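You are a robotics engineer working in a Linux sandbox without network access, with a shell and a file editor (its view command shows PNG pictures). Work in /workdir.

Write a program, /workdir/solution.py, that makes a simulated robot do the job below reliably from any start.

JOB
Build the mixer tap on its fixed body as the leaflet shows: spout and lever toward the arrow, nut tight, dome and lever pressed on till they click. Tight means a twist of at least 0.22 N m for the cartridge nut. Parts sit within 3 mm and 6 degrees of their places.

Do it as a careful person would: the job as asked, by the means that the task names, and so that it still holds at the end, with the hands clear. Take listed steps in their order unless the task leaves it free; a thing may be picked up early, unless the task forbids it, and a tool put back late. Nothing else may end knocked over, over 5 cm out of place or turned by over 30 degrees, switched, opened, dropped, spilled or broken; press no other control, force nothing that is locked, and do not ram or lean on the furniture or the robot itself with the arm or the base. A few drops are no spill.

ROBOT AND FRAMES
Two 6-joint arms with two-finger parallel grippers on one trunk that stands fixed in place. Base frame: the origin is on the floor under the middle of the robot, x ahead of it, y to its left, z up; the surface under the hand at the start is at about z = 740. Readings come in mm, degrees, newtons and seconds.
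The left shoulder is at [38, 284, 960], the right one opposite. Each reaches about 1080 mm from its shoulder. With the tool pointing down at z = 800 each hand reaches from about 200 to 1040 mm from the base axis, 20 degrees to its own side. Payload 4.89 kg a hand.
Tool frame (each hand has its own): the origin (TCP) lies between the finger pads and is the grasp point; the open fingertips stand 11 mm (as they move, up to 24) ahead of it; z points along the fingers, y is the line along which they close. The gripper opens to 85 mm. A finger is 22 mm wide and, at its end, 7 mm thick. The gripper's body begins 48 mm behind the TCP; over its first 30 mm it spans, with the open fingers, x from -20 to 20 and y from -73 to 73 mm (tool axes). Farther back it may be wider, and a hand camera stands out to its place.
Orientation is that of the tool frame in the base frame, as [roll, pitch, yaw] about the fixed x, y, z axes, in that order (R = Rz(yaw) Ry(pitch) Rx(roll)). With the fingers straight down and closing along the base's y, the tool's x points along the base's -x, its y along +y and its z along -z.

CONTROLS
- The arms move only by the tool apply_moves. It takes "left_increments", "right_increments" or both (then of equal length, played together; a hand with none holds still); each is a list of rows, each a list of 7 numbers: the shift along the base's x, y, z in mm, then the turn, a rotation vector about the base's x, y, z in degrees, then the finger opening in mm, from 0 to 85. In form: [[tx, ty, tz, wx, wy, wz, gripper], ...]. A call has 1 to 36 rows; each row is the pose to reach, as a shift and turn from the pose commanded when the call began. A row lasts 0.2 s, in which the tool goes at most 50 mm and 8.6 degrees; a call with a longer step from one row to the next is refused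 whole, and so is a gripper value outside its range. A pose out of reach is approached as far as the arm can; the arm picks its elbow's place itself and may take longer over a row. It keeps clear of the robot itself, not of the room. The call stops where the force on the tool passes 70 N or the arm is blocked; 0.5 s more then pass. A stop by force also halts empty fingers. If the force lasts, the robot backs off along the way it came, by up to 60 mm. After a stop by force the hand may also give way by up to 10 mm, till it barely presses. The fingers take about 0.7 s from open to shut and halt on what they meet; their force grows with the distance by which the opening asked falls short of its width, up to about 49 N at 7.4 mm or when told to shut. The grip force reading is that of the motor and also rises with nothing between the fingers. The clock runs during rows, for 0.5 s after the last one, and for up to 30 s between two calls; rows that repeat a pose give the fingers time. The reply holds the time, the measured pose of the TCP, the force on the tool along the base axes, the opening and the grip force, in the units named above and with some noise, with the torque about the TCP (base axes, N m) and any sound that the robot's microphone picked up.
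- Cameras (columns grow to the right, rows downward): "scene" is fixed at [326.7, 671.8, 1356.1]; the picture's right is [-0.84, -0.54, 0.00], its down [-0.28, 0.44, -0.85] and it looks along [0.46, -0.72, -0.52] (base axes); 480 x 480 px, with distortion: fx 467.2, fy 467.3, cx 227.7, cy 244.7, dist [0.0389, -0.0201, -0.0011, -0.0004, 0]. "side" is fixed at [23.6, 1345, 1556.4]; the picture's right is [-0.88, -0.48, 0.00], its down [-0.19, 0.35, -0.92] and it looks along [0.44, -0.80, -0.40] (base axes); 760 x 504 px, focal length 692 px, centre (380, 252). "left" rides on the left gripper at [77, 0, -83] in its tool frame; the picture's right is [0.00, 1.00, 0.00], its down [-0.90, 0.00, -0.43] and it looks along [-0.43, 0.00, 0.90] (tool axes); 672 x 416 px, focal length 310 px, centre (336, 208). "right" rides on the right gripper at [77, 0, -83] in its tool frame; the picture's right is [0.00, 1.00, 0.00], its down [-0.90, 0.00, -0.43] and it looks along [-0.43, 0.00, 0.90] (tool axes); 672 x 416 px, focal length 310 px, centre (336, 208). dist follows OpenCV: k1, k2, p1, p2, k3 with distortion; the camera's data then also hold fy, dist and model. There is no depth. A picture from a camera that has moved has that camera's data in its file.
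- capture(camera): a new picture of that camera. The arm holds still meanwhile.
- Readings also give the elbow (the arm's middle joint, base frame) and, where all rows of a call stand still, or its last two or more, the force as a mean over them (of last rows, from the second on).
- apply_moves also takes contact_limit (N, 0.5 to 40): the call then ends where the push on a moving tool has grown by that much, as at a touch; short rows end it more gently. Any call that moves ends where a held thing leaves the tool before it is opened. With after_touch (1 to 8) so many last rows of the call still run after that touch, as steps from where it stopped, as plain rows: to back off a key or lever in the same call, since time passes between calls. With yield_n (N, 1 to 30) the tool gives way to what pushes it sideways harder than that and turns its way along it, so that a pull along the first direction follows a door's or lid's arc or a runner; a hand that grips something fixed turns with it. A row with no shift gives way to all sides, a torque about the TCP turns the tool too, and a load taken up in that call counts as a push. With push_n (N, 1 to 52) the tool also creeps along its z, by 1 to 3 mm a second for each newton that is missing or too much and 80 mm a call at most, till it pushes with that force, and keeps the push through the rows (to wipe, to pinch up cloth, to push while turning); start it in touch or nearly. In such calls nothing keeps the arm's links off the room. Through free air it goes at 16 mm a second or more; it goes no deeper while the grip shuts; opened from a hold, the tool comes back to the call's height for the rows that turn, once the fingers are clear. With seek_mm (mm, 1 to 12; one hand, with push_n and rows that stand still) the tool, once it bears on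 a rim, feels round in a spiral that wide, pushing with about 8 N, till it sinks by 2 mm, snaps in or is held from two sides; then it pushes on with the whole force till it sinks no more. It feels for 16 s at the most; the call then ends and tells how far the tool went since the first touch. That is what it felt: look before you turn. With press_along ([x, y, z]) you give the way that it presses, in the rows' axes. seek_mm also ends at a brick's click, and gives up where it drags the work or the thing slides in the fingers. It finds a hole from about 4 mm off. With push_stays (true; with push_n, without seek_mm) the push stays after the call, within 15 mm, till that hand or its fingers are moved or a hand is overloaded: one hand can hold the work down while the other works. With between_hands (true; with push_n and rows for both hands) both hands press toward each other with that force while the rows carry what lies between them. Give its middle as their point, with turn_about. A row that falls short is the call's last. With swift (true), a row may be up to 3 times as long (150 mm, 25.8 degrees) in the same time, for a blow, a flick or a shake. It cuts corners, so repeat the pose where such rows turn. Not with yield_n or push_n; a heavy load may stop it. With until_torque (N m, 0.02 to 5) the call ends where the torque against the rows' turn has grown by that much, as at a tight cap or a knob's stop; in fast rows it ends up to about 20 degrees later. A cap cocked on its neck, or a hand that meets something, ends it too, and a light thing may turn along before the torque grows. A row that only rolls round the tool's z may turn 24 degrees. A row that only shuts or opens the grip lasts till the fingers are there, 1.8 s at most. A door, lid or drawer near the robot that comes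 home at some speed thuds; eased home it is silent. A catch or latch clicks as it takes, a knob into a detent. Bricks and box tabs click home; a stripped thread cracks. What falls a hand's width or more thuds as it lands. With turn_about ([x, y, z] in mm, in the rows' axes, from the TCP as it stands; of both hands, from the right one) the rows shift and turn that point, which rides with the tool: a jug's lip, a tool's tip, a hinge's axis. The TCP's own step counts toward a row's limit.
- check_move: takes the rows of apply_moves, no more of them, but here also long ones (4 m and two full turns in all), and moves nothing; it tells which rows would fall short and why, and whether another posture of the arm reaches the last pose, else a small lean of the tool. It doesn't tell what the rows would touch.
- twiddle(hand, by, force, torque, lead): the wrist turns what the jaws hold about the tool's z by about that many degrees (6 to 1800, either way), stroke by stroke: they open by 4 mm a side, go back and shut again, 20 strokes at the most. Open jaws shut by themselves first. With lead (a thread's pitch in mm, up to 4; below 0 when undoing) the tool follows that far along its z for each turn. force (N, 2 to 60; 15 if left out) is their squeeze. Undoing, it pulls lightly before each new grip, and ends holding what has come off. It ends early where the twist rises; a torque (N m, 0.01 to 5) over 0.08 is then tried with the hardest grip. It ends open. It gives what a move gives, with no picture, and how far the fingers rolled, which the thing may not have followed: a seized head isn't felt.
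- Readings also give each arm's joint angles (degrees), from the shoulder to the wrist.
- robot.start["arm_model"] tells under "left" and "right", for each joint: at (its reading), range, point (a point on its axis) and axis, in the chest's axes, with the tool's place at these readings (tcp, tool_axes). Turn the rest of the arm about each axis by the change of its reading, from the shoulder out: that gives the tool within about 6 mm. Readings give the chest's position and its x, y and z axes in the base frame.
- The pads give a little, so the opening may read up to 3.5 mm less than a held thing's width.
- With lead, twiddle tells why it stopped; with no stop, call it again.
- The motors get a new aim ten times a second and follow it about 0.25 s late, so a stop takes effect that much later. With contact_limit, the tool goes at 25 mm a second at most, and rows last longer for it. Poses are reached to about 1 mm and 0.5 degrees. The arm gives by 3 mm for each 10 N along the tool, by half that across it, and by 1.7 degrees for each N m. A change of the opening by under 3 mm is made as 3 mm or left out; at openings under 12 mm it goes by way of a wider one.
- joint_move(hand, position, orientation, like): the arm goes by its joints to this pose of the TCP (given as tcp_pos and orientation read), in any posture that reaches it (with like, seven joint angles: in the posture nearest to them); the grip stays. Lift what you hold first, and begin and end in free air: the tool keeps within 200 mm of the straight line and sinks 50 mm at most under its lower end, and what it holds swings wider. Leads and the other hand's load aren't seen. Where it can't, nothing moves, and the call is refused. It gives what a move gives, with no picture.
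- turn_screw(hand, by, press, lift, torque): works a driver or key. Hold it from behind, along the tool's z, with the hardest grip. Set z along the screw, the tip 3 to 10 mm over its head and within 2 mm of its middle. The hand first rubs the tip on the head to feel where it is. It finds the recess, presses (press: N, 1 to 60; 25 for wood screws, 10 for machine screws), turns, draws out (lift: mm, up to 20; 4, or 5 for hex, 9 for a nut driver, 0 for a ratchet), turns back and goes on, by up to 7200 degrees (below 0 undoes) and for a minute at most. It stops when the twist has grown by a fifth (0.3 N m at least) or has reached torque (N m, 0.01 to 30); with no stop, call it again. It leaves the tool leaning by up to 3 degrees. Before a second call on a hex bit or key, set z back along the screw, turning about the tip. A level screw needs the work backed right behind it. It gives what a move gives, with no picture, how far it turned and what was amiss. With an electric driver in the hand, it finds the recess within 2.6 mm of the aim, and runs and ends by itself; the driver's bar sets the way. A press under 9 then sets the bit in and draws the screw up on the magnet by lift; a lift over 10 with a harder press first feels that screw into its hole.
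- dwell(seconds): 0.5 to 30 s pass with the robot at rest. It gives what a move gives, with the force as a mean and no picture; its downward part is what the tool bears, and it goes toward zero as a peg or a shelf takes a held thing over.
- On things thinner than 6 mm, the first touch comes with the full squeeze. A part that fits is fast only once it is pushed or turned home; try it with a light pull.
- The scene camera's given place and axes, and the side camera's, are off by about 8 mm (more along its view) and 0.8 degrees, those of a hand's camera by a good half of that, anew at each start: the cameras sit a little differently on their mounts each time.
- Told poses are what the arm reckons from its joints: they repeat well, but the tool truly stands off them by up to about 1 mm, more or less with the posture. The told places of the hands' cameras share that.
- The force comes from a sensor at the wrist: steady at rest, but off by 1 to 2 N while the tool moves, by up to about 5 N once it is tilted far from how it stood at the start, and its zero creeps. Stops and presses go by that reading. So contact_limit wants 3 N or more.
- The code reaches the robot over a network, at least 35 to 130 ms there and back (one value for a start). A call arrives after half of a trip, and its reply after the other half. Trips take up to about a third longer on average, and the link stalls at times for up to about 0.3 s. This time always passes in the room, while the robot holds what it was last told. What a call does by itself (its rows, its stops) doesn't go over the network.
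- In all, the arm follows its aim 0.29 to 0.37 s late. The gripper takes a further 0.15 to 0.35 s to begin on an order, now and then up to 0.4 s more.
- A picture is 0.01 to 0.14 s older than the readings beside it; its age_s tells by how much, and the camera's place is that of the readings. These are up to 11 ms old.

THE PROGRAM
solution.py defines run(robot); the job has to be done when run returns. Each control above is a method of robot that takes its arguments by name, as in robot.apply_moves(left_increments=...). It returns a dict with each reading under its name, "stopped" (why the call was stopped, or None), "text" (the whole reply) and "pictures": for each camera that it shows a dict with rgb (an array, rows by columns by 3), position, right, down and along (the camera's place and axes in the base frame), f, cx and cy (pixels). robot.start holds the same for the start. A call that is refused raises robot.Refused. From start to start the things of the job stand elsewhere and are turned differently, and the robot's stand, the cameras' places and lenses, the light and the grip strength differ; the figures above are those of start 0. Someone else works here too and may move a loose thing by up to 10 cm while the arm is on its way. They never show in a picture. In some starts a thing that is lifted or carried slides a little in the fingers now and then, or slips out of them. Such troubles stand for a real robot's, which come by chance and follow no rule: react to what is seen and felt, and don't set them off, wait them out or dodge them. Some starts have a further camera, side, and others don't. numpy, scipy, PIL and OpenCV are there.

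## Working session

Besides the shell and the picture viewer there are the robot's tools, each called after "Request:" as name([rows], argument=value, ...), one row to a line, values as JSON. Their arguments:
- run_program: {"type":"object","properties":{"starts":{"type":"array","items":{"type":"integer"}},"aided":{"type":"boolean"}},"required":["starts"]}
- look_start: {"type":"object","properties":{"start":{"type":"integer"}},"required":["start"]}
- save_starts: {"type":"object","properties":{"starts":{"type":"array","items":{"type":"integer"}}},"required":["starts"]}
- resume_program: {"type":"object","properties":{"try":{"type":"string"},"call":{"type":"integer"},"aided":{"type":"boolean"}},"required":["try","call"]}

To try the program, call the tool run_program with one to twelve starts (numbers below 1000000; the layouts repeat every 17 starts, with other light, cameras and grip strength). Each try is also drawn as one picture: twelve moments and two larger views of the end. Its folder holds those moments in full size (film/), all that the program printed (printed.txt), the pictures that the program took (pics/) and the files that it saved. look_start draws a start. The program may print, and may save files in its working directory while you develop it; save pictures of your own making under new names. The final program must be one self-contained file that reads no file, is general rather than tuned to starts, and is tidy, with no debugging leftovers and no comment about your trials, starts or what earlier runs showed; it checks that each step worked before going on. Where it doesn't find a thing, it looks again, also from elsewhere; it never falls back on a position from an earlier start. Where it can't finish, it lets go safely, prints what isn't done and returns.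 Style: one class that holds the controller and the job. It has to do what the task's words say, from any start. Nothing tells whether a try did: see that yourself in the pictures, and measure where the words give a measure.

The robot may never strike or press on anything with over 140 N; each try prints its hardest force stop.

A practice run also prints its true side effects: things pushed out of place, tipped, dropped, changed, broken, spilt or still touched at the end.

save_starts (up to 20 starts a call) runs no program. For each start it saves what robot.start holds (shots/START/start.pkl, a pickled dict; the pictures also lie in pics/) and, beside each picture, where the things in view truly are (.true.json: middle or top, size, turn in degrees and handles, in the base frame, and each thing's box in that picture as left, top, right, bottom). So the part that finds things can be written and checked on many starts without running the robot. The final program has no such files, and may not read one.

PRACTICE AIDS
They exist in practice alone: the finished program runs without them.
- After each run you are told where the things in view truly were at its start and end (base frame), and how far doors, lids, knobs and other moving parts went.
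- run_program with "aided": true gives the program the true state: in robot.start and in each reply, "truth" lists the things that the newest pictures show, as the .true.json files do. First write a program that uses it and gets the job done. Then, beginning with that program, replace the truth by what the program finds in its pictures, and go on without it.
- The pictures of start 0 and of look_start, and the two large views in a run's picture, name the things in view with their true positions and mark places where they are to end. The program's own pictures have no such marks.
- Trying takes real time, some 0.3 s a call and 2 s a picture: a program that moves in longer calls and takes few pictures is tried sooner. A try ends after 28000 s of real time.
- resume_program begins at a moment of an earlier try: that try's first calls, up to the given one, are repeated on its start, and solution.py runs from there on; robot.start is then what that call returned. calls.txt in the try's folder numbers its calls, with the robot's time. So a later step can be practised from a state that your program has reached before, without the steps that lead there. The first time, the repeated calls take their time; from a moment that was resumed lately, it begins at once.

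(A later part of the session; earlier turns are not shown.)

```bash
cd /workdir/dev; cat p1.py
```

```text
"""Builds the mixer tap on its fixed body.

The hand cameras are calibrated on the grain of the table, and things are found by matching shapes to
their pictures. The left hand mounts the parts in the leaflet's order. What it cannot take from
straight above is first carried to a free place by the hand that reaches it best.
Lengths are in mm, angles in degrees, and a pose is a 4 x 4 matrix.
"""
import collections
import contextlib
import functools
import itertools

import cv2
import numpy as np
from numpy.linalg import inv
from scipy.ndimage import distance_transform_edt
from scipy.spatial.transform import Rotation

X, Y, Z = np.eye(3)
DOWN = np.diag([-1., 1., -1.])
PALE, BRASS, BLUE, RED, WOOD = range(5)


# Frames

def turn(vector):
    return Rotation.from_rotvec(np.array(vector, float), degrees=True).as_matrix()


def rotvec(matrix):
    return Rotation.from_matrix(matrix).as_rotvec(degrees=True)


def size(v):
    return np.linalg.norm(v, axis=-1)


def unit(v):
    return v / (size(v)[..., None] + 1e-12)


def heading(v):
    return np.degrees(np.arctan2(v[1], v[0]))


def wrap(angle):
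    return (angle + 180) % 360 - 180


def pose(at=(0, 0, 0), axes=np.eye(3)):
    T = np.eye(4)
    T[:3, :3], T[:3, 3] = axes, at
    return T


def pointing_down(at, yaw=0., lean=0.):
    return pose(at, turn(yaw * Z) @ turn(-lean * Y) @ DOWN)


def place(T, points):
    return np.asarray(points) @ T[:3, :3].T + T[:3, 3]


def local(T, points):
    return (points - T[:3, 3]) @ T[:3, :3]


def nudged(T, step):
    return pose(T[:3, 3] + step[:3], turn(step[3:]) @ T[:3, :3])


def raised(T, height):
    return pose(height * Z) @ T


def step_to(T, goal):
    return np.r_[goal[:3, 3] - T[:3, 3], rotvec(goal[:3, :3] @ T[:3, :3].T)]


def tilt_of(T):
    return np.degrees(np.arccos(np.clip(T[2, 2], -1, 1)))


def lean_of(T):
    return 180 - tilt_of(T)


# Shapes: lists of turned solids and boxes

def lathe(outer, inner=(), T=np.eye(4), colour=PALE, sides=0):
    """A turned solid from its outer and inner profile, each a rising list of (radius, height)."""
    return dict(T=T, outer=np.array(outer, float), inner=np.reshape(inner, (-1, 2)), colour=colour, sides=sides)


def ring(r, bore, height, bevel, lead):
    return lathe([(r - bevel, 0), (r, bevel), (r, height - bevel), (r - bevel, height)],
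                 [(bore + lead, 0), (bore, lead), (bore, height - lead), (bore + lead, height)])


def box(low, high, T=np.eye(4), colour=PALE):
    return dict(T=T @ pose(np.add(low, high) / 2), half=np.abs(np.subtract(high, low)) / 2, colour=colour)


def moved(shape, T):
    return [dict(solid, T=T @ solid['T']) for solid in shape]


def distance(shape, points):
    """Rough distance from points to a shape; negative inside."""
    best = np.full(points.shape[:-1], 1e3)
    for solid in shape:
        x, y, z = np.moveaxis(local(solid['T'], points), -1, 0)
        if 'half' in solid:
            d = functools.reduce(np.maximum, [np.abs(v) - half for v, half in zip((x, y, z), solid['half'])])
        else:
            r, outer, inner = np.hypot(x, y), solid['outer'], solid['inner']
            if solid['sides']:
                half = np.pi / solid['sides']
                r = r * np.cos(np.arctan2(y, x) % (2 * half) - half) / np.cos(half)
            d = np.maximum(np.maximum(outer[0, 1] - z, z - outer[-1, 1]), r - np.interp(z, outer[:, 1], outer[:, 0]))
            if len(inner):
                d = np.maximum(d, np.interp(z, inner[:, 1], inner[:, 0], left=-99, right=-99) - r)
        best = np.minimum(best, d)
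    return best


def circle(r, z, n):
    a = np.arange(n) * 2 * np.pi / n
    return np.stack([r * np.cos(a), r * np.sin(a), np.full(n, float(z))], 1)


def line(a, b, gap):
    a, b = np.array(a, float), np.array(b, float)
    n = max(1, int(size(b - a) / gap))
    return a + (np.arange(n)[:, None] + .5) / n * (b - a), np.tile(unit(b - a), (n, 1))


def outline(shape, gap, eye=1e4 * Z + X):
    """Points and directions along the edges of a shape and along its silhouettes as seen from eye."""
    found = []
    for solid in shape:
        curves = []
        if 'half' in solid:
            for k, u, v in itertools.product(range(3), (-1, 1), (-1, 1)):
                curves.append(line(*[np.roll([end, u, v], k) * solid['half'] for end in (-1, 1)], gap))
        else:
            for r, z in np.vstack([solid['outer'], solid['inner']]):
                points = circle(r, z, solid['sides'] or int(6.3 * r / gap) + 1)
                if solid['sides']:
                    curves += [line(a, b, gap) for a, b in zip(points, np.roll(points, 1, 0))]
                else:
                    curves.append((points, unit(np.cross(Z, points))))
            e = local(solid['T'], eye)
            for (r0, z0), (r1, z1) in zip(solid['outer'], solid['outer'][1:]):
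                cosine = (r0 + (r1 - r0) * (e[2] - z0) / (z1 - z0 + 1e-9)) / (size(e[:2]) + 1e-9)
                if z1 - z0 > gap and abs(cosine) < 1 and not solid['sides']:
                    for a in np.arctan2(e[1], e[0]) + np.array([-1, 1]) * np.arccos(cosine):
                        out = np.cos(a) * X + np.sin(a) * Y
                        curves.append(line(r0 * out + z0 * Z, r1 * out + z1 * Z, gap))
        points, along = map(np.vstack, zip(*curves))
        found.append((place(solid['T'], points), along @ solid['T'][:3, :3].T))
    return tuple(map(np.vstack, zip(*found)))


def skin(shape, gap):
    """Points all over the surface of a shape."""
    found = []
    for solid in shape:
        if 'half' in solid:
            spans = [np.linspace(-half, half, int(2 * half / gap) + 2) for half in solid['half']]
            faces = [np.meshgrid(*spans[:k], spans[k][[0, -1]], *spans[k + 1:]) for k in range(3)]
            points = [np.reshape(face, (3, -1)).T for face in faces]
        else:
            outer, inner = solid['outer'], solid['inner']
            loop = np.vstack([outer, inner[::-1] if len(inner) else outer[[-1, 0]] * (0, 1), outer[:1]])
            profile = np.vstack([outer] + [line(a, b, gap)[0] for a, b in zip(loop, loop[1:])])
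            points = [circle(r, z, int(6.3 * r / gap) + 1) for r, z in profile]
        found.append(place(solid['T'], np.vstack(points)))
    return np.vstack(found)


def ray_clear(points, eye, shape, steps=np.cumsum(np.linspace(.4, 4, 56))):
    """Whether the line of sight through each point misses the shape at these steps toward the eye."""
    rays = points[:, None] + unit(eye - points)[:, None] * np.array(steps)[:, None]
    return distance(shape, rays).min(1) > -.08


# The robot

SIDE = {'left': 1, 'right': -1}
CAMERA = pose((77, 0, -83), np.array([[0, 1, 0], [-.9023, 0, -.4311], [-.4311, 0, .9023]]).T)
HAND_BODY = [box((-20, -35, -80), (20, 35, -48)), lathe([(42, -260), (42, -140), (38, -78)]),
             box((-58, -25, -118), (-30, 25, -78)), box((35, -20, -122), (106, 20, -68))]
FINGER = ((11, 0, 7, 0, 37.5), (8, 7, 13, 12, 42), (14, 1, 21, 40, 56), (19, 2, 31, 56, 90))
STRETCH, ROLL = 800., 165.


def tip(opening):
    """How far the fingertips stand ahead of the TCP."""
    return np.sqrt(57.5 ** 2 - (opening / 2 - 5.7) ** 2) - 33.2


def fingers(opening):
    y, z = opening / 2, tip(opening)
    return [box((-x, side * (y + y0), z - back), (x, side * (y + y1), z - front))
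            for x, y0, y1, front, back in FINGER for side in (1, -1)]


@functools.cache
def hand_skin(opening):
    """Points on the fingers and on the rest of the hand, in the tool's frame."""
    return skin(fingers(opening), 3), skin(HAND_BODY, 8)


def posture(hand, T):
    """For a tool pose: the bearing of the arm, whether it gets there, and the middles of wrist and forearm."""
    side, root = SIDE[hand], np.array([60, 420 * SIDE[hand], 960])
    head = T[:3, 3] - 242 * T[:3, 2]
    bearing = heading(head - root) + side * np.degrees(np.arcsin(min(134 / size((head - root)[:2]), 1)))
    across = turn(bearing * Z) @ Y
    ahead = unit(np.cross(T[:3, 2], across))
    wrist = head - 100 * ahead
    joint = wrist + side * 127 * across
    reached = 280 < size(joint - root) < STRETCH and abs(heading(-ahead @ T[:3, :3])) < ROLL
    return bearing, reached, np.array([wrist] + [joint + k * (unit(root - joint) + .2 * Z) for k in (0, 70, 140, 210)])


def yaw_of(T):
    return heading(-T[:3, 0])


def route(hand, start, goal, gap=40):
    """Tool poses from start to goal, turning the way round that the wrist allows."""
    ends = []
    for T in (start, goal):
        bearing = posture(hand, T)[0]
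        lean = rotvec(T[:3, :3] @ DOWN @ turn(-yaw_of(T) * Z))
        ends.append(np.r_[T[:3, 3], lean, bearing + wrap(yaw_of(T) - bearing)])
    step = ends[1] - ends[0]
    count = int(max(size(step[:3]) / gap, (size(step[3:6]) + abs(step[6])) / 7.5)) + 1
    return [pose(v[:3], turn(v[3:6]) @ turn(v[6] * Z) @ DOWN) for v in np.linspace(*ends, count + 1)]


# The job

TABLE, RAILS, BLOCK_TOP, PEG_BOARD = 740., 761., 778., 758.
BODY = [lathe([(21, 0), (21, 79), (20.2, 80)], [(18.2, 45), (18.2, 80)], colour=BRASS)]
BLOCK = [box((-70, -65, -38), (130, 65, 0))]
BRACKETS = [box((-102, -16, -38), (162, 16, -33))]
PEG = [lathe([(20, 18), (20, 69), (19, 70)], colour=WOOD), box((-45, -45, 0), (155, 45, 18), colour=WOOD)]
LEAFLET = [box((0, -215, -60), (300, 215, 0), pose(axes=turn(-63 * Y)))]
REST = [box((-125, -43, -21), (125, 43, -11), colour=WOOD),
        *[box((-115, y - 3.5, -11), (115, y + 3.5, 0), colour=WOOD) for y in (-14, 14)]]

RING, BASE_RING = [ring(27, 21.4, 3.6, .2, .3)], [ring(29, 21.3, 8.1, .6, .9)]
TUBE = pose((26, 0, 20.3), turn(67 * Y))
SPOUT = [ring(26.5, 21.1, 50.1, .4, .9), lathe([(11, 0), (11, 151)], T=TUBE),
         lathe([(13.5, 57), (13.5, 90), (11, 92)], T=pose((172, 0, 0)))]
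CARTRIDGE = [lathe([(17, 0), (17.5, .5), (17.5, 38)], colour=BLUE), lathe([(11, 38), (11, 51), (10, 52)]),
             box((-4.5, -4.5, 52), (4.5, 4.5, 70)), box((17, -2.6, 25.5), (20.2, 2.6, 36))]
NUT = [lathe([(24.4, 0), (24.4, 16)], [(22.3, 0), (22.3, 12.8), (11.7, 12.8), (11.7, 16)], colour=BRASS, sides=12)]
DOME = [lathe([(28.5, 0), (28.5, 16.2), (26.3, 24.1), (13.4, 28.5)], [(25, 0), (25, 21.5), (13.4, 21.5), (13.4, 28.5)])]
ARM = pose((19.5, 0, 20), turn(81 * Y))
LEVER = [lathe([(22.2, 0), (22.2, 20), (19.2, 24.5)]), box((-3.5, -8.4, 0), (3.5, 8.4, 92), ARM),
         *[lathe([(2.7, 24.5), (2.7, 24.6)], T=pose(y * Y), colour=colour) for y, colour in ((4, RED), (-4, BLUE))]]
NUT_TORQUE, NUT_LEAD = .35, 1.5
PRESSED = {'dome': (30, 28), 'lever': (14, 24.5)}  # the opening to press with, and the height of the part's top

LEANS = (0, 8, -8, 16, -16, 24, -24, 32, -32, 40, -40, 48, -48)
ACROSS = (90, -90, 67, -67)
STEEPEST = 53


def tipped(pitch, roll=0, spin=0):
    return turn(pitch * Y) @ turn(roll * X) @ turn(spin * Z)


def grips(width, tips, yaws, leans=LEANS, T=np.eye(4), depth=0, cost=lambda yaw: 0):
    """Ways to take a solid across its axis, as (cost, width, tool pose). Tips are heights of the fingertips
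    on the axis, the best first. Leaning, the fingers bear near their lower corner."""
    found = []
    for (rank, height), yaw, lean in itertools.product(enumerate(tips), yaws, leans):
        along = np.clip(lean / 2, -6, 6) * (depth == 0)
        spot = pointing_down((height + (11 - abs(along)) * abs(np.sin(np.radians(lean)))) * Z, yaw, lean)
        found.append((20 * rank + cost(yaw), width, T @ spot @ pose((-along, 0, depth - tip(width)))))
    return found


def either_way_up(width, tips, yaws, height, **options):
    return (grips(width, tips, yaws, **options)
            + grips(width, tips[:1], yaws, T=pose(height * Z, turn(180 * X)), **options))


def when_lying(width, middle, length):
    """Ways to take a turned part that lies on its side: across it, or by its two ends."""
    ends = [pose(length / 2 * Z, turn(spin * Z) @ tipped(90)) for spin in range(0, 360, 15)]
    return (grips(width, (middle - 11,), range(15, 360, 30), ACROSS, depth=6)
            + sum([grips(length, (-4,), (90, 270), (0,), T, cost=lambda yaw: 60) for T in ends], []))


# width: that of the grip with which a part is mounted; lies: the ways in which it is set down, the upright one
# first; tumbles: the ways in which it may have fallen; period: the turn after which it looks the same, if it is
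# not round; seat: the height of its foot over that of the body; proud: how far above this it first bears;
# aim: its yaw from the arrow, if that matters.
Part = collections.namedtuple('Part', 'shape grips width lies tumbles seat period proud aim', defaults=(0, 0, None))
ALL_ROUND = range(0, 360, 10)
SIDEWISE = [side + yaw for side in (90, 270) for yaw in range(-30, 31, 10)]
UPRIGHT, ON_EDGE = [tipped(0)], [tipped(0, 90, spin) for spin in range(15, 360, 30)]
ON_SIDE, TOPPLING_UPRIGHT = [tipped(7, 90), tipped(7, -90)], [tipped(0, 38), tipped(0, -38)]
TILTS = [tipped(0, roll) for roll in range(0, 181, 15)]
ROLLS = [tipped(pitch, roll) for pitch in range(-32, 33, 8) for roll in range(0, 360, 30)]
SLIP_RING = Part(RING, grips(53, (-3, .3), ALL_ROUND), width=53, lies=UPRIGHT, tumbles=TILTS[:6], seat=8)
PARTS = {
    'base ring': SLIP_RING._replace(shape=BASE_RING, grips=grips(57, (-3, .8), ALL_ROUND), width=57, seat=0),
    'lower slip ring': SLIP_RING,
    'spout': Part(
        SPOUT, grips(53, (36.2,), SIDEWISE, cost=lambda yaw: abs(wrap(2 * yaw - 180)) / 4)
        + grips(22, (45, 25, 70), range(0, 360, 15), ACROSS, TUBE, depth=5),
        width=53, lies=[tipped(18.4), tipped(4, 90), tipped(4, -90)], tumbles=[R @ tipped(20) for R in ROLLS],
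        seat=12, period=360, aim=0),
    'upper slip ring': SLIP_RING._replace(seat=62),
    'cartridge': Part(
        CARTRIDGE, grips(9, (53.5,), range(0, 360, 90), (0,)) + grips(36, (14, 22), ALL_ROUND) + when_lying(36, 16, 70),
        width=9, lies=UPRIGHT, tumbles=TILTS[:10], seat=44, period=360, proud=19, aim=90),
    'nut': Part(
        NUT, either_way_up(49, (2.5, 6), range(15, 360, 30), 16) + when_lying(49, 8, 16),
        width=49, lies=UPRIGHT + ON_EDGE, tumbles=TILTS, seat=70, period=30, proud=6),
    'dome': Part(
        DOME, either_way_up(56, (3,), range(15, 360, 15), 18) + when_lying(56, 8, 28),
        width=56, lies=UPRIGHT + ON_EDGE, tumbles=TILTS, seat=67, proud=1),
    'lever': Part(
        LEVER, either_way_up(43.6, (3,), ALL_ROUND, 16, cost=lambda yaw: abs(wrap(2 * yaw)) / 8)
        + grips(43.6, (-7,), (90, 270), (90, -90), depth=6)
        + grips(17, (10, 35, 60), (0, 180), ACROSS, ARM, depth=4, cost=lambda yaw: 60)
        + grips(7, (10, 35, 60), (90, 270), ACROSS, ARM, depth=7, cost=lambda yaw: 60),
        width=43.6, lies=UPRIGHT + TOPPLING_UPRIGHT + ON_SIDE, tumbles=ROLLS, seat=97, period=360, proud=.5, aim=0),
}

# Where the hands wait, and from where they look over the table: (x, y, z, yaw, lean).
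PARKED = {'left': (480, 480, 1030), 'right': (480, -450, 1030)}
SURVEY = {
    'right': [(560, -160, 1000, 0, 0), (700, -20, 1000, -90, 0), (790, -160, 980, 0, 10), (720, -300, 1000, 90, 0),
              (640, -200, 920, 20, -20), (600, -200, 920, -20, 20)],
    'left': [(560, 460, 1000, 0, 0), (560, 140, 1000, 0, 0), (720, 120, 1000, 90, 0), (790, 140, 980, 0, 10),
             (810, 460, 980, 0, 10), (700, 680, 1000, -20, 0), (720, 560, 1000, -90, 0), (680, 300, 930, -20, -20),
             (620, 300, 930, 20, 20), (740, 300, 950, 140, 0), (740, 300, 950, -140, 0)],
}


# Pictures. A view holds a picture, its camera's pose T and a mask of what the fingers leave free.

def project(view, points):
    q = local(view['T'], points)
    return view['f'] * q[..., :2] / np.maximum(q[..., 2:], 1.) + view['centre']


def on_plane(view, uv, z):
    rays = np.concatenate([(uv - view['centre']) / view['f'], np.ones_like(uv[..., :1])], -1) @ view['T'][:3, :3].T
    return view['T'][:3, 3] + rays * (z - view['T'][2, 3]) / rays[..., 2:]


def sample(image, uv, how=cv2.INTER_LINEAR):
    uv = uv.astype(np.float32)
    return cv2.remap(image, uv[..., 0], uv[..., 1], how)


def ramp(v, a, b):
    return np.clip((v - a) / (b - a), 0, 1)


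def hues(rgb):
    r, g, b = np.moveaxis(np.log(cv2.GaussianBlur(rgb.astype(np.float32), (0, 0), .7) + 4), -1, 0)
    return np.stack([r - b, g - (r + b) / 2], -1)


def colour_maps(hue):
    """How pale, brass, blue and red each pixel is, from its hue against that of the table."""
    warm, green = hue[..., 0], hue[..., 1]
    return np.stack([ramp(warm, -.14, -.27) * ramp(warm, -.85, -.65), ramp(warm, .2, .45) * ramp(green, .08, .16),
                     ramp(warm, -.6, -.85), ramp(green, -.2, -.35)], -1).astype(np.float32)


def masked(view, margin=5, solids=()):
    """The view without the pixels in and around the fingers and these solids."""
    free = np.full(view['image'].shape[:2], 255, np.uint8)
    for solid in [*view['fingers'], *solids]:
        points = skin([solid], 15)
        uv = project(view, points[local(view['T'], points)[:, 2] > 10])
        if len(uv):
            cv2.fillConvexPoly(free, cv2.convexHull(uv.astype(np.int32)), 0)
    return dict(view, free=cv2.erode(free, np.ones((2 * margin + 1,) * 2), borderValue=0))


def visible(view, points, shape):
    """Which points the view shows, with the fingers and this shape in the way."""
    uv = project(view, points)
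    seen = (uv > 4).all(1) & (uv < np.array(view['free'].shape[::-1]) - 5).all(1)
    seen &= (sample(view['free'], uv[None])[0] > 250) | (local(view['tool'], points)[:, 2] < 30)
    seen[seen] = ray_clear(points[seen], view['T'][:3, 3], shape + view['fingers'])
    return seen


def nearest_edges(image, uv, normal, reach):
    """The offset in pixels along each normal to the most marked edge nearby, and its strength up to 1."""
    s = np.arange(-reach - 1.5, reach + 1.51, .5)
    spots, along = uv[:, None] + normal[:, None] * s[:, None], normal[:, None, ::-1] * (-1, 1)
    profile = sum(sample(image, spots + k * along, cv2.INTER_CUBIC) for k in (-1.2, 0, 1.2)) / 3
    slope = size(profile[:, 4:] + profile[:, 3:-1] - profile[:, 1:-3] - profile[:, :-4]) / 3
    s, a, b, c = s[3:-3], slope[:, :-2], slope[:, 1:-1], slope[:, 2:]
    merit = ((b >= a) & (b > c)) * np.sqrt(b) * np.exp(-(s / reach) ** 2)
    best = np.arange(len(uv)), merit.argmax(1)
    offset = s[best[1]] + .25 * (a - c)[best] / np.minimum((a - 2 * b + c)[best], -1e-6)
    return offset * (merit[best] > 0), np.minimum(b[best] / .06, 1) * (merit[best] > 0)


def edge_rows(view, shape, T, reach, others):
    """For each visible edge point: how a step of the pose moves it, its offset, strength and weight."""
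    eye, shape = view['T'][:3, 3], moved(shape, T)
    points, along = outline(shape, np.clip(size(eye - T[:3, 3]) / 70, 2, 4), eye)
    seen = visible(view, points, shape + others)
    if not seen.any():
        return np.zeros((0, 9))
    points, along = points[seen], along[seen]
    uv = project(view, points)
    normal = unit(project(view, points + .1 * along) - uv)[:, ::-1] * (1, -1)
    pull = np.stack([((project(view, points + .1 * e) - uv) * normal).sum(1) / .1 for e in np.eye(3)], 1)
    weight = np.where(ray_clear(points, eye, shape, (-.4, -1)), 1, .35)
    return np.column_stack([pull, np.radians(np.cross(points - T[:3, 3], pull)),
                            *nearest_edges(view['image'], uv, normal, reach), weight])


def solve(J, errors, weights, stiff, prior):
    """The step that best makes up for the weighted errors, while springs of this stiffness pull it to the prior."""
    rows = np.vstack([J * weights[:, None], np.diag(stiff)])
    return np.linalg.lstsq(rows, np.r_[errors * weights, stiff * prior], rcond=None)[0]


def fit(views, shape, T, slack, reaches=(6, 4, 2.5, 1.5, 1.5), others=()):
    """Moves a shape till its edges lie on those in the views. Gives the pose and the share that agree."""
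    start, stiff = T, 1 / np.array(slack, float)
    for reach in reaches:
        rows = np.vstack([np.zeros((0, 9))] + [edge_rows(view, shape, T, reach, list(others)) for view in views])
        if len(rows) < 20:
            return start, 0.
        J, (offset, strength, weight) = rows[:, :6], rows[:, 6:].T
        step = np.zeros(6)
        for scale in np.maximum(reach / np.arange(1, 5), .4):
            w = weight * strength / (1 + ((offset - J @ step) / scale) ** 2)
            step = solve(J, offset, w, stiff, step_to(T, start))
        T = nudged(T, step)
    return T, np.average(strength * np.exp(-((offset - J @ step) / .9) ** 2), weights=weight)


def best_views(views, shape, T, count=5):
    points = outline(moved(shape, T), 10)[0]
    worth = [visible(view, points, []).mean() ** 3 / size(view['T'][:3, 3] - T[:3, 3]) for view in views]
    return [views[k] for k in np.argsort(worth)[::-1][:count] if worth[k] > 0]


# Searching. The views are laid over each other on level slices, on which patterns are then moved about.

CELL, LEVEL = 2., 4.
CORNER, GRID = np.array([340., -500.]), (400, 680)
CELLS = np.array([(i, j) for i in range(30, 365) for j in range(40 + i % 2, 650, 2)])


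def cell_of(points):
    return tuple(np.clip(np.round((points[..., k] - CORNER[k]) / CELL).astype(int), 0, GRID[k] - 1) for k in (0, 1))


def height_map(shape):
    heights = np.full(GRID, TABLE, np.float32)
    if shape:
        points = skin(shape, 1.3)
        np.maximum.at(heights, cell_of(points), points[:, 2].astype(np.float32))
    return heights


def widened(heights, margin):
    return cv2.dilate(heights, cv2.getStructuringElement(cv2.MORPH_ELLIPSE, (2 * round(margin / CELL) + 1,) * 2))


def level_slice(views, z):
    """Per cell at height z: the four colours, and the doubled direction of an edge as cosine and sine."""
    total, seen = np.zeros((*GRID, 6), np.float32), np.full(GRID, .2, np.float32)
    i, j = (v.astype(np.float32) for v in np.ogrid[:GRID[0], :GRID[1]])
    for view in views:
        R, eye = view['T'][:3, :3], view['T'][:3, 3]
        K = np.array([[view['f'], 0, view['centre'][0]], [0, view['f'], view['centre'][1]], [0, 0, 1]])
        H = (K @ R.T @ np.c_[CELL * Y, CELL * X, np.r_[CORNER, z] - eye]).astype(np.float32)
        flat = functools.partial(cv2.warpPerspective, M=H, dsize=GRID[::-1], flags=cv2.WARP_INVERSE_MAP | 1)
        depth = H[2, 0] * j + H[2, 1] * i + H[2, 2]
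        weight = (flat(view['free']) > 254) * (depth > 0) * (300 / np.maximum(depth, 300)) ** 3
        weight = cv2.erode(weight, np.ones((3, 3)))
        image = flat(cv2.GaussianBlur(view['image'], (0, 0), .3 * CELL * view['f'] / max(eye[2] - z, 60)))
        gx, gy = cv2.Sobel(image, -1, 0, 1, scale=.25), cv2.Sobel(image, -1, 1, 0, scale=.25)
        xx, yy, xy = (cv2.transform(v, np.ones((1, 3))) for v in (gx * gx, gy * gy, gx * gy))
        power = xx + yy + .05 ** 2
        total += cv2.merge([flat(view['colours']), (xx - yy) / power, 2 * xy / power]) * weight[..., None]
        seen += weight
    return cv2.GaussianBlur(total / seen[..., None], (0, 0), .6)


def sliced(views):
    return functools.cache(functools.partial(level_slice, views))


def thinned(rows, n):
    return rows[np.random.default_rng(0).permutation(len(rows))[:n]]


def pattern(shape):
    """A shape as seen from above: colour marks (x, y, z, colour, weight) and edges (x, y, z, direction)."""
    points, along = outline(shape, 3)
    spans = [np.arange(a - pad, b + pad, 2.) for a, b, pad in zip(points.min(0), points.max(0), (12, 12, 1))]
    cells = np.stack(np.meshgrid(*spans, indexing='ij'), -1)
    top, colour = np.full(cells.shape[:2], -np.inf), np.full(cells.shape[:2], WOOD)
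    for solid in shape:
        z = np.where(distance([solid], cells) < .1, cells[..., 2], -np.inf).max(2)
        colour[z > top], top = solid['colour'], np.maximum(top, z)
    away, nearest = distance_transform_edt(np.isinf(top), return_indices=True)
    spots = np.dstack([cells[:, :, 0, :2], top[tuple(nearest)], colour[tuple(nearest)]])
    marks = [np.zeros((0, 5))]
    for zone, weight in ((away == 0, 1), ((away > 1.9) & (away < 5), -.7)):
        rows = thinned(spots[zone & (spots[..., 3] != WOOD)], 56)
        marks.append(np.c_[rows, np.full(len(rows), weight / max(len(rows), 1))])
    upper = (distance(shape, points + 3 * Z) > 1) & ray_clear(points, 1e4 * Z, shape) & (np.abs(along[:, 2]) < .7)
    return np.vstack(marks), thinned(np.c_[points, np.arctan2(along[:, 1], along[:, 0])][upper], 72)


def scan(slices, marks, edges, yaws, cells):
    """The best score of a pattern at each cell, and the yaw that gives it."""
    yaws, points = np.array(yaws, float), np.vstack([marks[:, :3], edges[:, :3], edges[:, :3]])
    channel = np.r_[marks[:, 3], np.full(len(edges), 4), np.full(len(edges), 5)].astype(int)
    a = 2 * (edges[:, 3:] + np.radians(yaws))
    weights = np.vstack([np.tile(marks[:, 4:], len(yaws)), -np.cos(a) / len(a), -np.sin(a) / len(a)]).astype(np.float32)
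    offsets = np.round(turn(np.outer(yaws, Z)) @ points.T / CELL).astype(int).T.swapaxes(1, 2) @ (GRID[1] * 6, 6, 0)
    index, score = cells @ (GRID[1] * 6, 6), np.zeros((len(yaws), len(cells)), np.float32)
    for z, offset, weight in zip(np.round(points[:, 2] / LEVEL) * LEVEL, offsets + channel[:, None], weights):
        score += weight[:, None] * slices(z).take(offset[:, None] + index, mode='clip')
    return score.max(0), yaws[score.argmax(0)]


def search(slices, shape, yaws, cells, count):
    """The likeliest places of a shape, facing one way and the other, as (score, shift and turn about the vertical)."""
    if len(yaws) > 8:
        rough = scan(slices, *pattern(shape[:1]), range(0, 360, 60 if tilt_of(shape[0]['T']) < 25 else 20), cells)[0]
        cells = cells[np.argsort(-rough)[:min(len(cells) // 20 + 20, 1500)]]
    found, (marks, edges) = [], pattern(shape)
    for half in np.array_split(yaws, min(len(yaws), 2)):
        score, yaw = scan(slices, marks, edges, half, cells)
        for _ in range(count):
            k = score.argmax()
            found.append((score[k], pose((*CORNER + cells[k] * CELL, 0), turn(yaw[k] * Z))))
            score[size(cells - cells[k]) < 20 / CELL] = -9
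    return [entry for entry in found if entry[0] > 0]


# Calibration. Seen from several poses, the grain of the table has to fall on itself.

def grain_matches(views, middle, reach, patch=20):
    """Patches of the table that two views share: (view a, view b, pixel in a, pixel in b, weights)."""
    xs = np.arange(-230., 230.)
    ground = np.stack(np.broadcast_arrays(middle[0] + xs[:, None], middle[1] + xs, TABLE), -1)
    flats, usable, found, edge = [], [], [], patch + reach
    for view in views:
        uv = project(view, ground)
        flat = np.log(sample(view['image'].mean(2), uv) + .05)
        flats.append(cv2.GaussianBlur(flat, (0, 0), 1) - cv2.GaussianBlur(flat, (0, 0), 4))
        usable.append(cv2.erode(sample(view['free'], uv), np.ones((2 * patch + 9,) * 2), borderValue=0) > 254)
    spots = list(itertools.product(range(edge, len(xs) - edge, 20), repeat=2))
    for (a, b), (i, j) in itertools.product(itertools.combinations(range(len(views)), 2), spots):
        if not (usable[a][i, j] and usable[b][i, j]):
            continue
        s = cv2.matchTemplate(flats[b][i - edge:i + edge + 1, j - edge:j + edge + 1],
                              flats[a][i - patch:i + patch + 1, j - patch:j + patch + 1], cv2.TM_CCOEFF_NORMED)
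        _, peak, _, (v, u) = cv2.minMaxLoc(s)
        if peak < .6 or not (0 < u < 2 * reach and 0 < v < 2 * reach):
            continue
        w = s[u - 1:u + 2, v - 1:v + 2]
        mixed = (w[2, 2] + w[0, 0] - w[0, 2] - w[2, 0]) / 4
        bend = -np.array([[w[2, 1] + w[0, 1] - 2 * peak, mixed], [mixed, w[1, 2] + w[1, 0] - 2 * peak]])
        if np.linalg.eigvalsh(bend)[0] > .004:
            shift = np.array([u, v]) - reach + np.linalg.solve(bend, [w[2, 1] - w[0, 1], w[1, 2] - w[1, 0]]) / 2
            found.append((a, b, project(views[a], ground[i, j]), project(views[b], ground[i, j] + (*shift, 0)),
                          np.linalg.cholesky(bend / np.trace(bend)).T))
    return found


def calibrate(views, mount):
    """The camera's pose on the hand, and the median mismatch in mm that is left."""
    def mounted(M):
        return [dict(view, T=view['tool'] @ M) for view in views]

    def mismatch(M):
        gaps = np.zeros((len(a), 3))
        for k, view in enumerate(mounted(M)):
            gaps[a == k] += on_plane(view, uv_a[a == k], TABLE)
            gaps[b == k] -= on_plane(view, uv_b[b == k], TABLE)
        return np.einsum('nij,nj->ni', weights, gaps[:, :2])

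    middle = np.mean([on_plane(view, view['centre'] - (0, 60), TABLE) for view in views], 0)
    stiff = np.repeat([.05, .5], 3)
    for reach, scale in ((16, 1.), (4, .3)):
        matches = grain_matches(mounted(mount), middle, reach)
        if len(matches) < 40:
            return mount, np.inf
        a, b, uv_a, uv_b, weights = map(np.array, zip(*matches))
        for spread in scale * np.array([8, 4, 2, 1, 1, 1, 1]):
            gaps = mismatch(mount)
            w = np.repeat((1 + (size(gaps) / spread) ** 2) ** -.75, 2)
            J = np.stack([(mismatch(nudged(mount, e * 1e-3)) - gaps).ravel() / 1e-3 for e in np.eye(6)], 1)
            mount = nudged(mount, solve(J, -gaps.ravel(), w, stiff, step_to(mount, CAMERA)))
    return mount, np.median(size(mismatch(mount)))
```

```bash
cd /workdir/dev; cat p1b.py
```

```text
# Finding the things

SPOUT_LIES = ((748, 18), (745, 10), (741, 2), (759, 2), (760, 22))
FLAT, FIRM, FREE = (3, 3, .05, .05, .05, 5), (2, 2, .3, .3, .3, 2), (4, 4, 4, 5, 5, 5)
SURE, LIKELY = .4, .15


def sunk(points, solids):
    return (distance(solids, points) < -4).mean() > .05


def candidates(views, slices, shape, lies, yaws, slack=FLAT, count=4, each=4, fixtures=()):
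    """Poses of a shape as (merit, pose), best first. A lie is a height and tilt with the cells to try it at.
    So many of the likeliest are fitted, only a few at each place and none that would be sunk in a fixture."""
    seeds = [(score, spot, lie) for lie, cells in lies if len(cells)
             for score, spot in search(slices, moved(shape, lie), yaws, cells, min(count, 16))]
    found, spots, points = [], np.zeros((0, 3)), skin(shape, 8)
    for score, spot, lie in sorted(seeds, key=lambda seed: -seed[0]):
        T, tried = spot @ lie, (size(spots - spot[:3, 3]) < 30).sum()
        if len(found) < count and tried < each and not sunk(place(T, points), fixtures):
            T, quality = fit(best_views(views, shape, T), shape, T, slack, (7, 5, 4, 3, 2, 1.5, 1.5))
            found, spots = found + [(score * quality, T)], np.vstack([spots, spot[:3, 3]])
    return sorted(found, key=lambda entry: -entry[0])


def find_body(views, slices):
    """The pose of the body's foot, with x toward the red arrow."""
    merit, T = candidates(views, slices, BODY, [(pose(BLOCK_TOP * Z), CELLS)], [0])[0]
    red = sum(slices(BLOCK_TOP)[..., RED][cell_of(T[:3, 3] + circle(r, 0, 360))] for r in (106, 110, 114))
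    red = np.convolve(np.r_[red[-4:], red, red[:4]], np.ones(9) / 27, 'valid')
    if merit < .1 or red.max() < .04:
        raise RuntimeError('the body and its arrow were not found')
    T = pose(T[:3, 3], turn(red.argmax() * Z))
    return fit(best_views(views, BLOCK, T), BLOCK, T, (.01, .01, .01, .01, .01, 5))[0]


def find_leaflet(views, slices):
    """The pose of the middle of the leaflet's lower edge: a pale slope with bare table before and beside it."""
    across = np.arange(-200, 201, 16)
    marks = [(x, y, TABLE + x * 1.96, PALE, 1) for x in (4, 10, 16) for y in across]
    marks += [(-x, y, TABLE, PALE, -1) for x in (6, 14) for y in across]
    marks += [(x, y, TABLE + x * 1.96, PALE, -2) for x in (4, 10, 16) for y in (-236, -224, 224, 236)]
    score, yaw = scan(slices, np.array(marks, float), np.zeros((0, 4)), range(-24, 25, 2), CELLS)
    return pose((*CORNER + CELLS[score.argmax()] * CELL, TABLE), turn(yaw[score.argmax()] * Z))


def resting(shape, axes, ground=TABLE):
    """The pose of a shape that rests on the ground with these axes, its first solid over the origin."""
    middle = axes @ skin(shape[:1], 6).mean(0)
    return pose((-middle[0], -middle[1], ground - (skin(shape, 6) @ axes[2]).min()), axes)


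def find_upright(views, slices, part, fixtures):
    """Poses of a part that stands as it is laid out. A nut looks much the same upside down, so that is tried too."""
    ground = height_map(fixtures)[tuple(CELLS.T)]
    lies = [(pose(z * Z), CELLS[np.abs(ground - z) < 1]) for z in (TABLE, PEG_BOARD, BLOCK_TOP)]
    if part.shape is RING or part.shape is BASE_RING:
        lies.append((pose(RAILS * Z), CELLS[ground <= RAILS + 1]))
    if part.shape is NUT:
        lies += [(resting(NUT, tipped(180), T[2, 3]), cells) for T, cells in lies]
    if part.shape is SPOUT:
        lies = [(pose(z * Z, tipped(pitch)), CELLS) for z, pitch in SPOUT_LIES]
    return candidates(views, slices, part.shape, lies, range(0, part.period or 1, 4),
                      FREE if part.shape is SPOUT else FLAT, 10, 5)


def find_fallen(views, slices, part, fixtures, others):
    """Poses of a part that may lie anyhow: on the block, or where its colour shows on nothing known."""
    known = [solid for solid in fixtures + others if solid['colour'] != WOOD]
    bare = sliced([masked(view, solids=known) for view in views])
    colour = np.max([bare(z)[..., part.shape[0]['colour']] for z in TABLE + np.array([4, 20, 36, 52])], 0)
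    spots = (cv2.GaussianBlur(colour, (0, 0), 8) - cv2.GaussianBlur(colour, (0, 0), 24))[tuple(CELLS.T)]
    ground, likely = height_map(fixtures)[tuple(CELLS.T)], spots > np.sort(spots)[-5000]
    found, yaws = [], range(0, 360, 4 if len(part.shape) > 1 else 15)
    for source, z, there in ((bare, TABLE, likely), (bare, PEG_BOARD, likely & (np.abs(ground - PEG_BOARD) < 9)),
                             (slices, BLOCK_TOP, np.abs(ground - BLOCK_TOP) < 1)):
        lies = [(resting(part.shape, axes, z), CELLS[there]) for axes in part.tumbles]
        found += candidates(views, source, part.shape, lies, yaws, FREE, 48, 16, fixtures + others)
    return found


def find_lodged(views, slices, part, body):
    """Poses of a part that may have lodged on the tap short of its seat."""
    cells = CELLS[size(CORNER + CELLS * CELL - body[:2, 3]) < 16]
    heights = body[2, 3] + np.arange(part.seat + 8, max(part.seat, 80) + 25, 8)
    lies = [(pose(z * Z, tipped(pitch)), cells) for z in heights for pitch in (0, 14, 28)]
    return candidates(views, slices, part.shape, lies, range(0, 360, 4), FREE, 8, 8)


def lug_evidence(view, T):
    """In a view that faces it: how much less blue the place of the cartridge's lug is than the wall beside it."""
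    spots = np.array([(x, y, z) for x, z in ((20.2, 28), (20.2, 31), (20.2, 34), (19, 36)) for y in (-1.2, 0, 1.2)])
    lug, *beside = [sample(view['hues'], project(view, place(T, spots @ turn(yaw * Z))[None]))[0, :, 0].mean()
                    for yaw in (0, -24, 24)]
    return lug - max(beside)


def assign(offers, solids, body, least):
    """A place for each part from offers (merit, name, pose): the best that is free and is not a seat on the tap."""
    places, taken = {}, []
    for merit, name, T in sorted(offers, key=lambda offer: -offer[0]):
        shape, at = moved(PARTS[name].shape, T), local(body, T[:3, 3])
        if (merit > least and name not in places and all(size((solid['T'] - T)[:2, 3]) > 30 for solid in taken)
                and (size(at[:2]) > 30 or at[2] > PARTS[name].seat + PARTS[name].proud + 4)
                and not sunk(skin(shape, 6), solids)):
            places[name], taken = T, taken + shape
    return places


def best_fit(views, shape, T, steps, slack, others, reaches=(6, 4, 2.5, 1.5, 1.5)):
    """The best of the fits that begin at these steps away from a pose."""
    fits = [fit(views, shape, nudged(T, np.array(step, float)), slack, reaches, others) for step in steps]
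    return max(fits, key=lambda entry: entry[1])


# Planning

Plan = collections.namedtuple('Plan', 'cost hand width tool direct')
BACK = pose(-35 * Z)


def gap_under(points, heights):
    return (points[:, 2] - heights[cell_of(points)]).min()


def lies_of(part, T):
    """The ways to set a part down as (cost, pose): the nearer to upright the better, and at worst as it is now."""
    ways = [(0, axes) for axes in part.lies] + [(200, T[:3, :3])]
    return [(extra + 4 * (tilt_of(axes) - tilt_of(part.lies[0])), resting(part.shape, axes)) for extra, axes in ways]


def landings(lies, width, grip):
    """Those of the lies that the hand can bring a part to from this grip, or all but, the best first."""
    spread, body = hand_skin(round(width) + 20)
    found = []
    for cost, lie in lies:
        tool = lie @ grip
        if lean_of(tool) < STEEPEST:
            short = max(0, TABLE - place(tool, spread)[:, 2].min(), TABLE + 10 - place(tool, body)[:, 2].min())
            if short < 6:
                found.append((cost + lean_of(tool) + 20 * short, raised(lie, short)))
    return sorted(found, key=lambda entry: entry[0])


def roomiest(plans, scene, part=()):
    """The cheapest plan that is in reach and leaves the hand room in the scene and round the part to take."""
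    around = height_map(scene)
    maps = {margin: widened(around, margin) for margin in (2, 6, 10, 50)}
    ranked = [(plan.cost + extra, margin, plan) for plan in plans for margin, extra in ((10, 0), (6, 15), (2, 60))]
    for _, margin, plan in sorted(ranked, key=lambda entry: entry[0]):
        _, reached, arm = posture(plan.hand, plan.tool)
        if not (reached and posture(plan.hand, raised(plan.tool, 90))[1] and gap_under(arm, maps[50]) > 58):
            continue
        shut = place(plan.tool, hand_skin(round(plan.width))[0])
        spread, body = (np.vstack([place(T, points) for T in (plan.tool, plan.tool @ BACK)])
                        for points in hand_skin(round(plan.width) + 20))
        if (gap_under(spread, maps[margin]) > -.5 and gap_under(body, maps[margin]) > 8
                and gap_under(shut, maps[max(margin - 4, 2)]) > (-.5 if part else -9)
                and distance(part, np.vstack([spread, body])).min() > 1):
            return plan
    raise RuntimeError('no hand has room')
```

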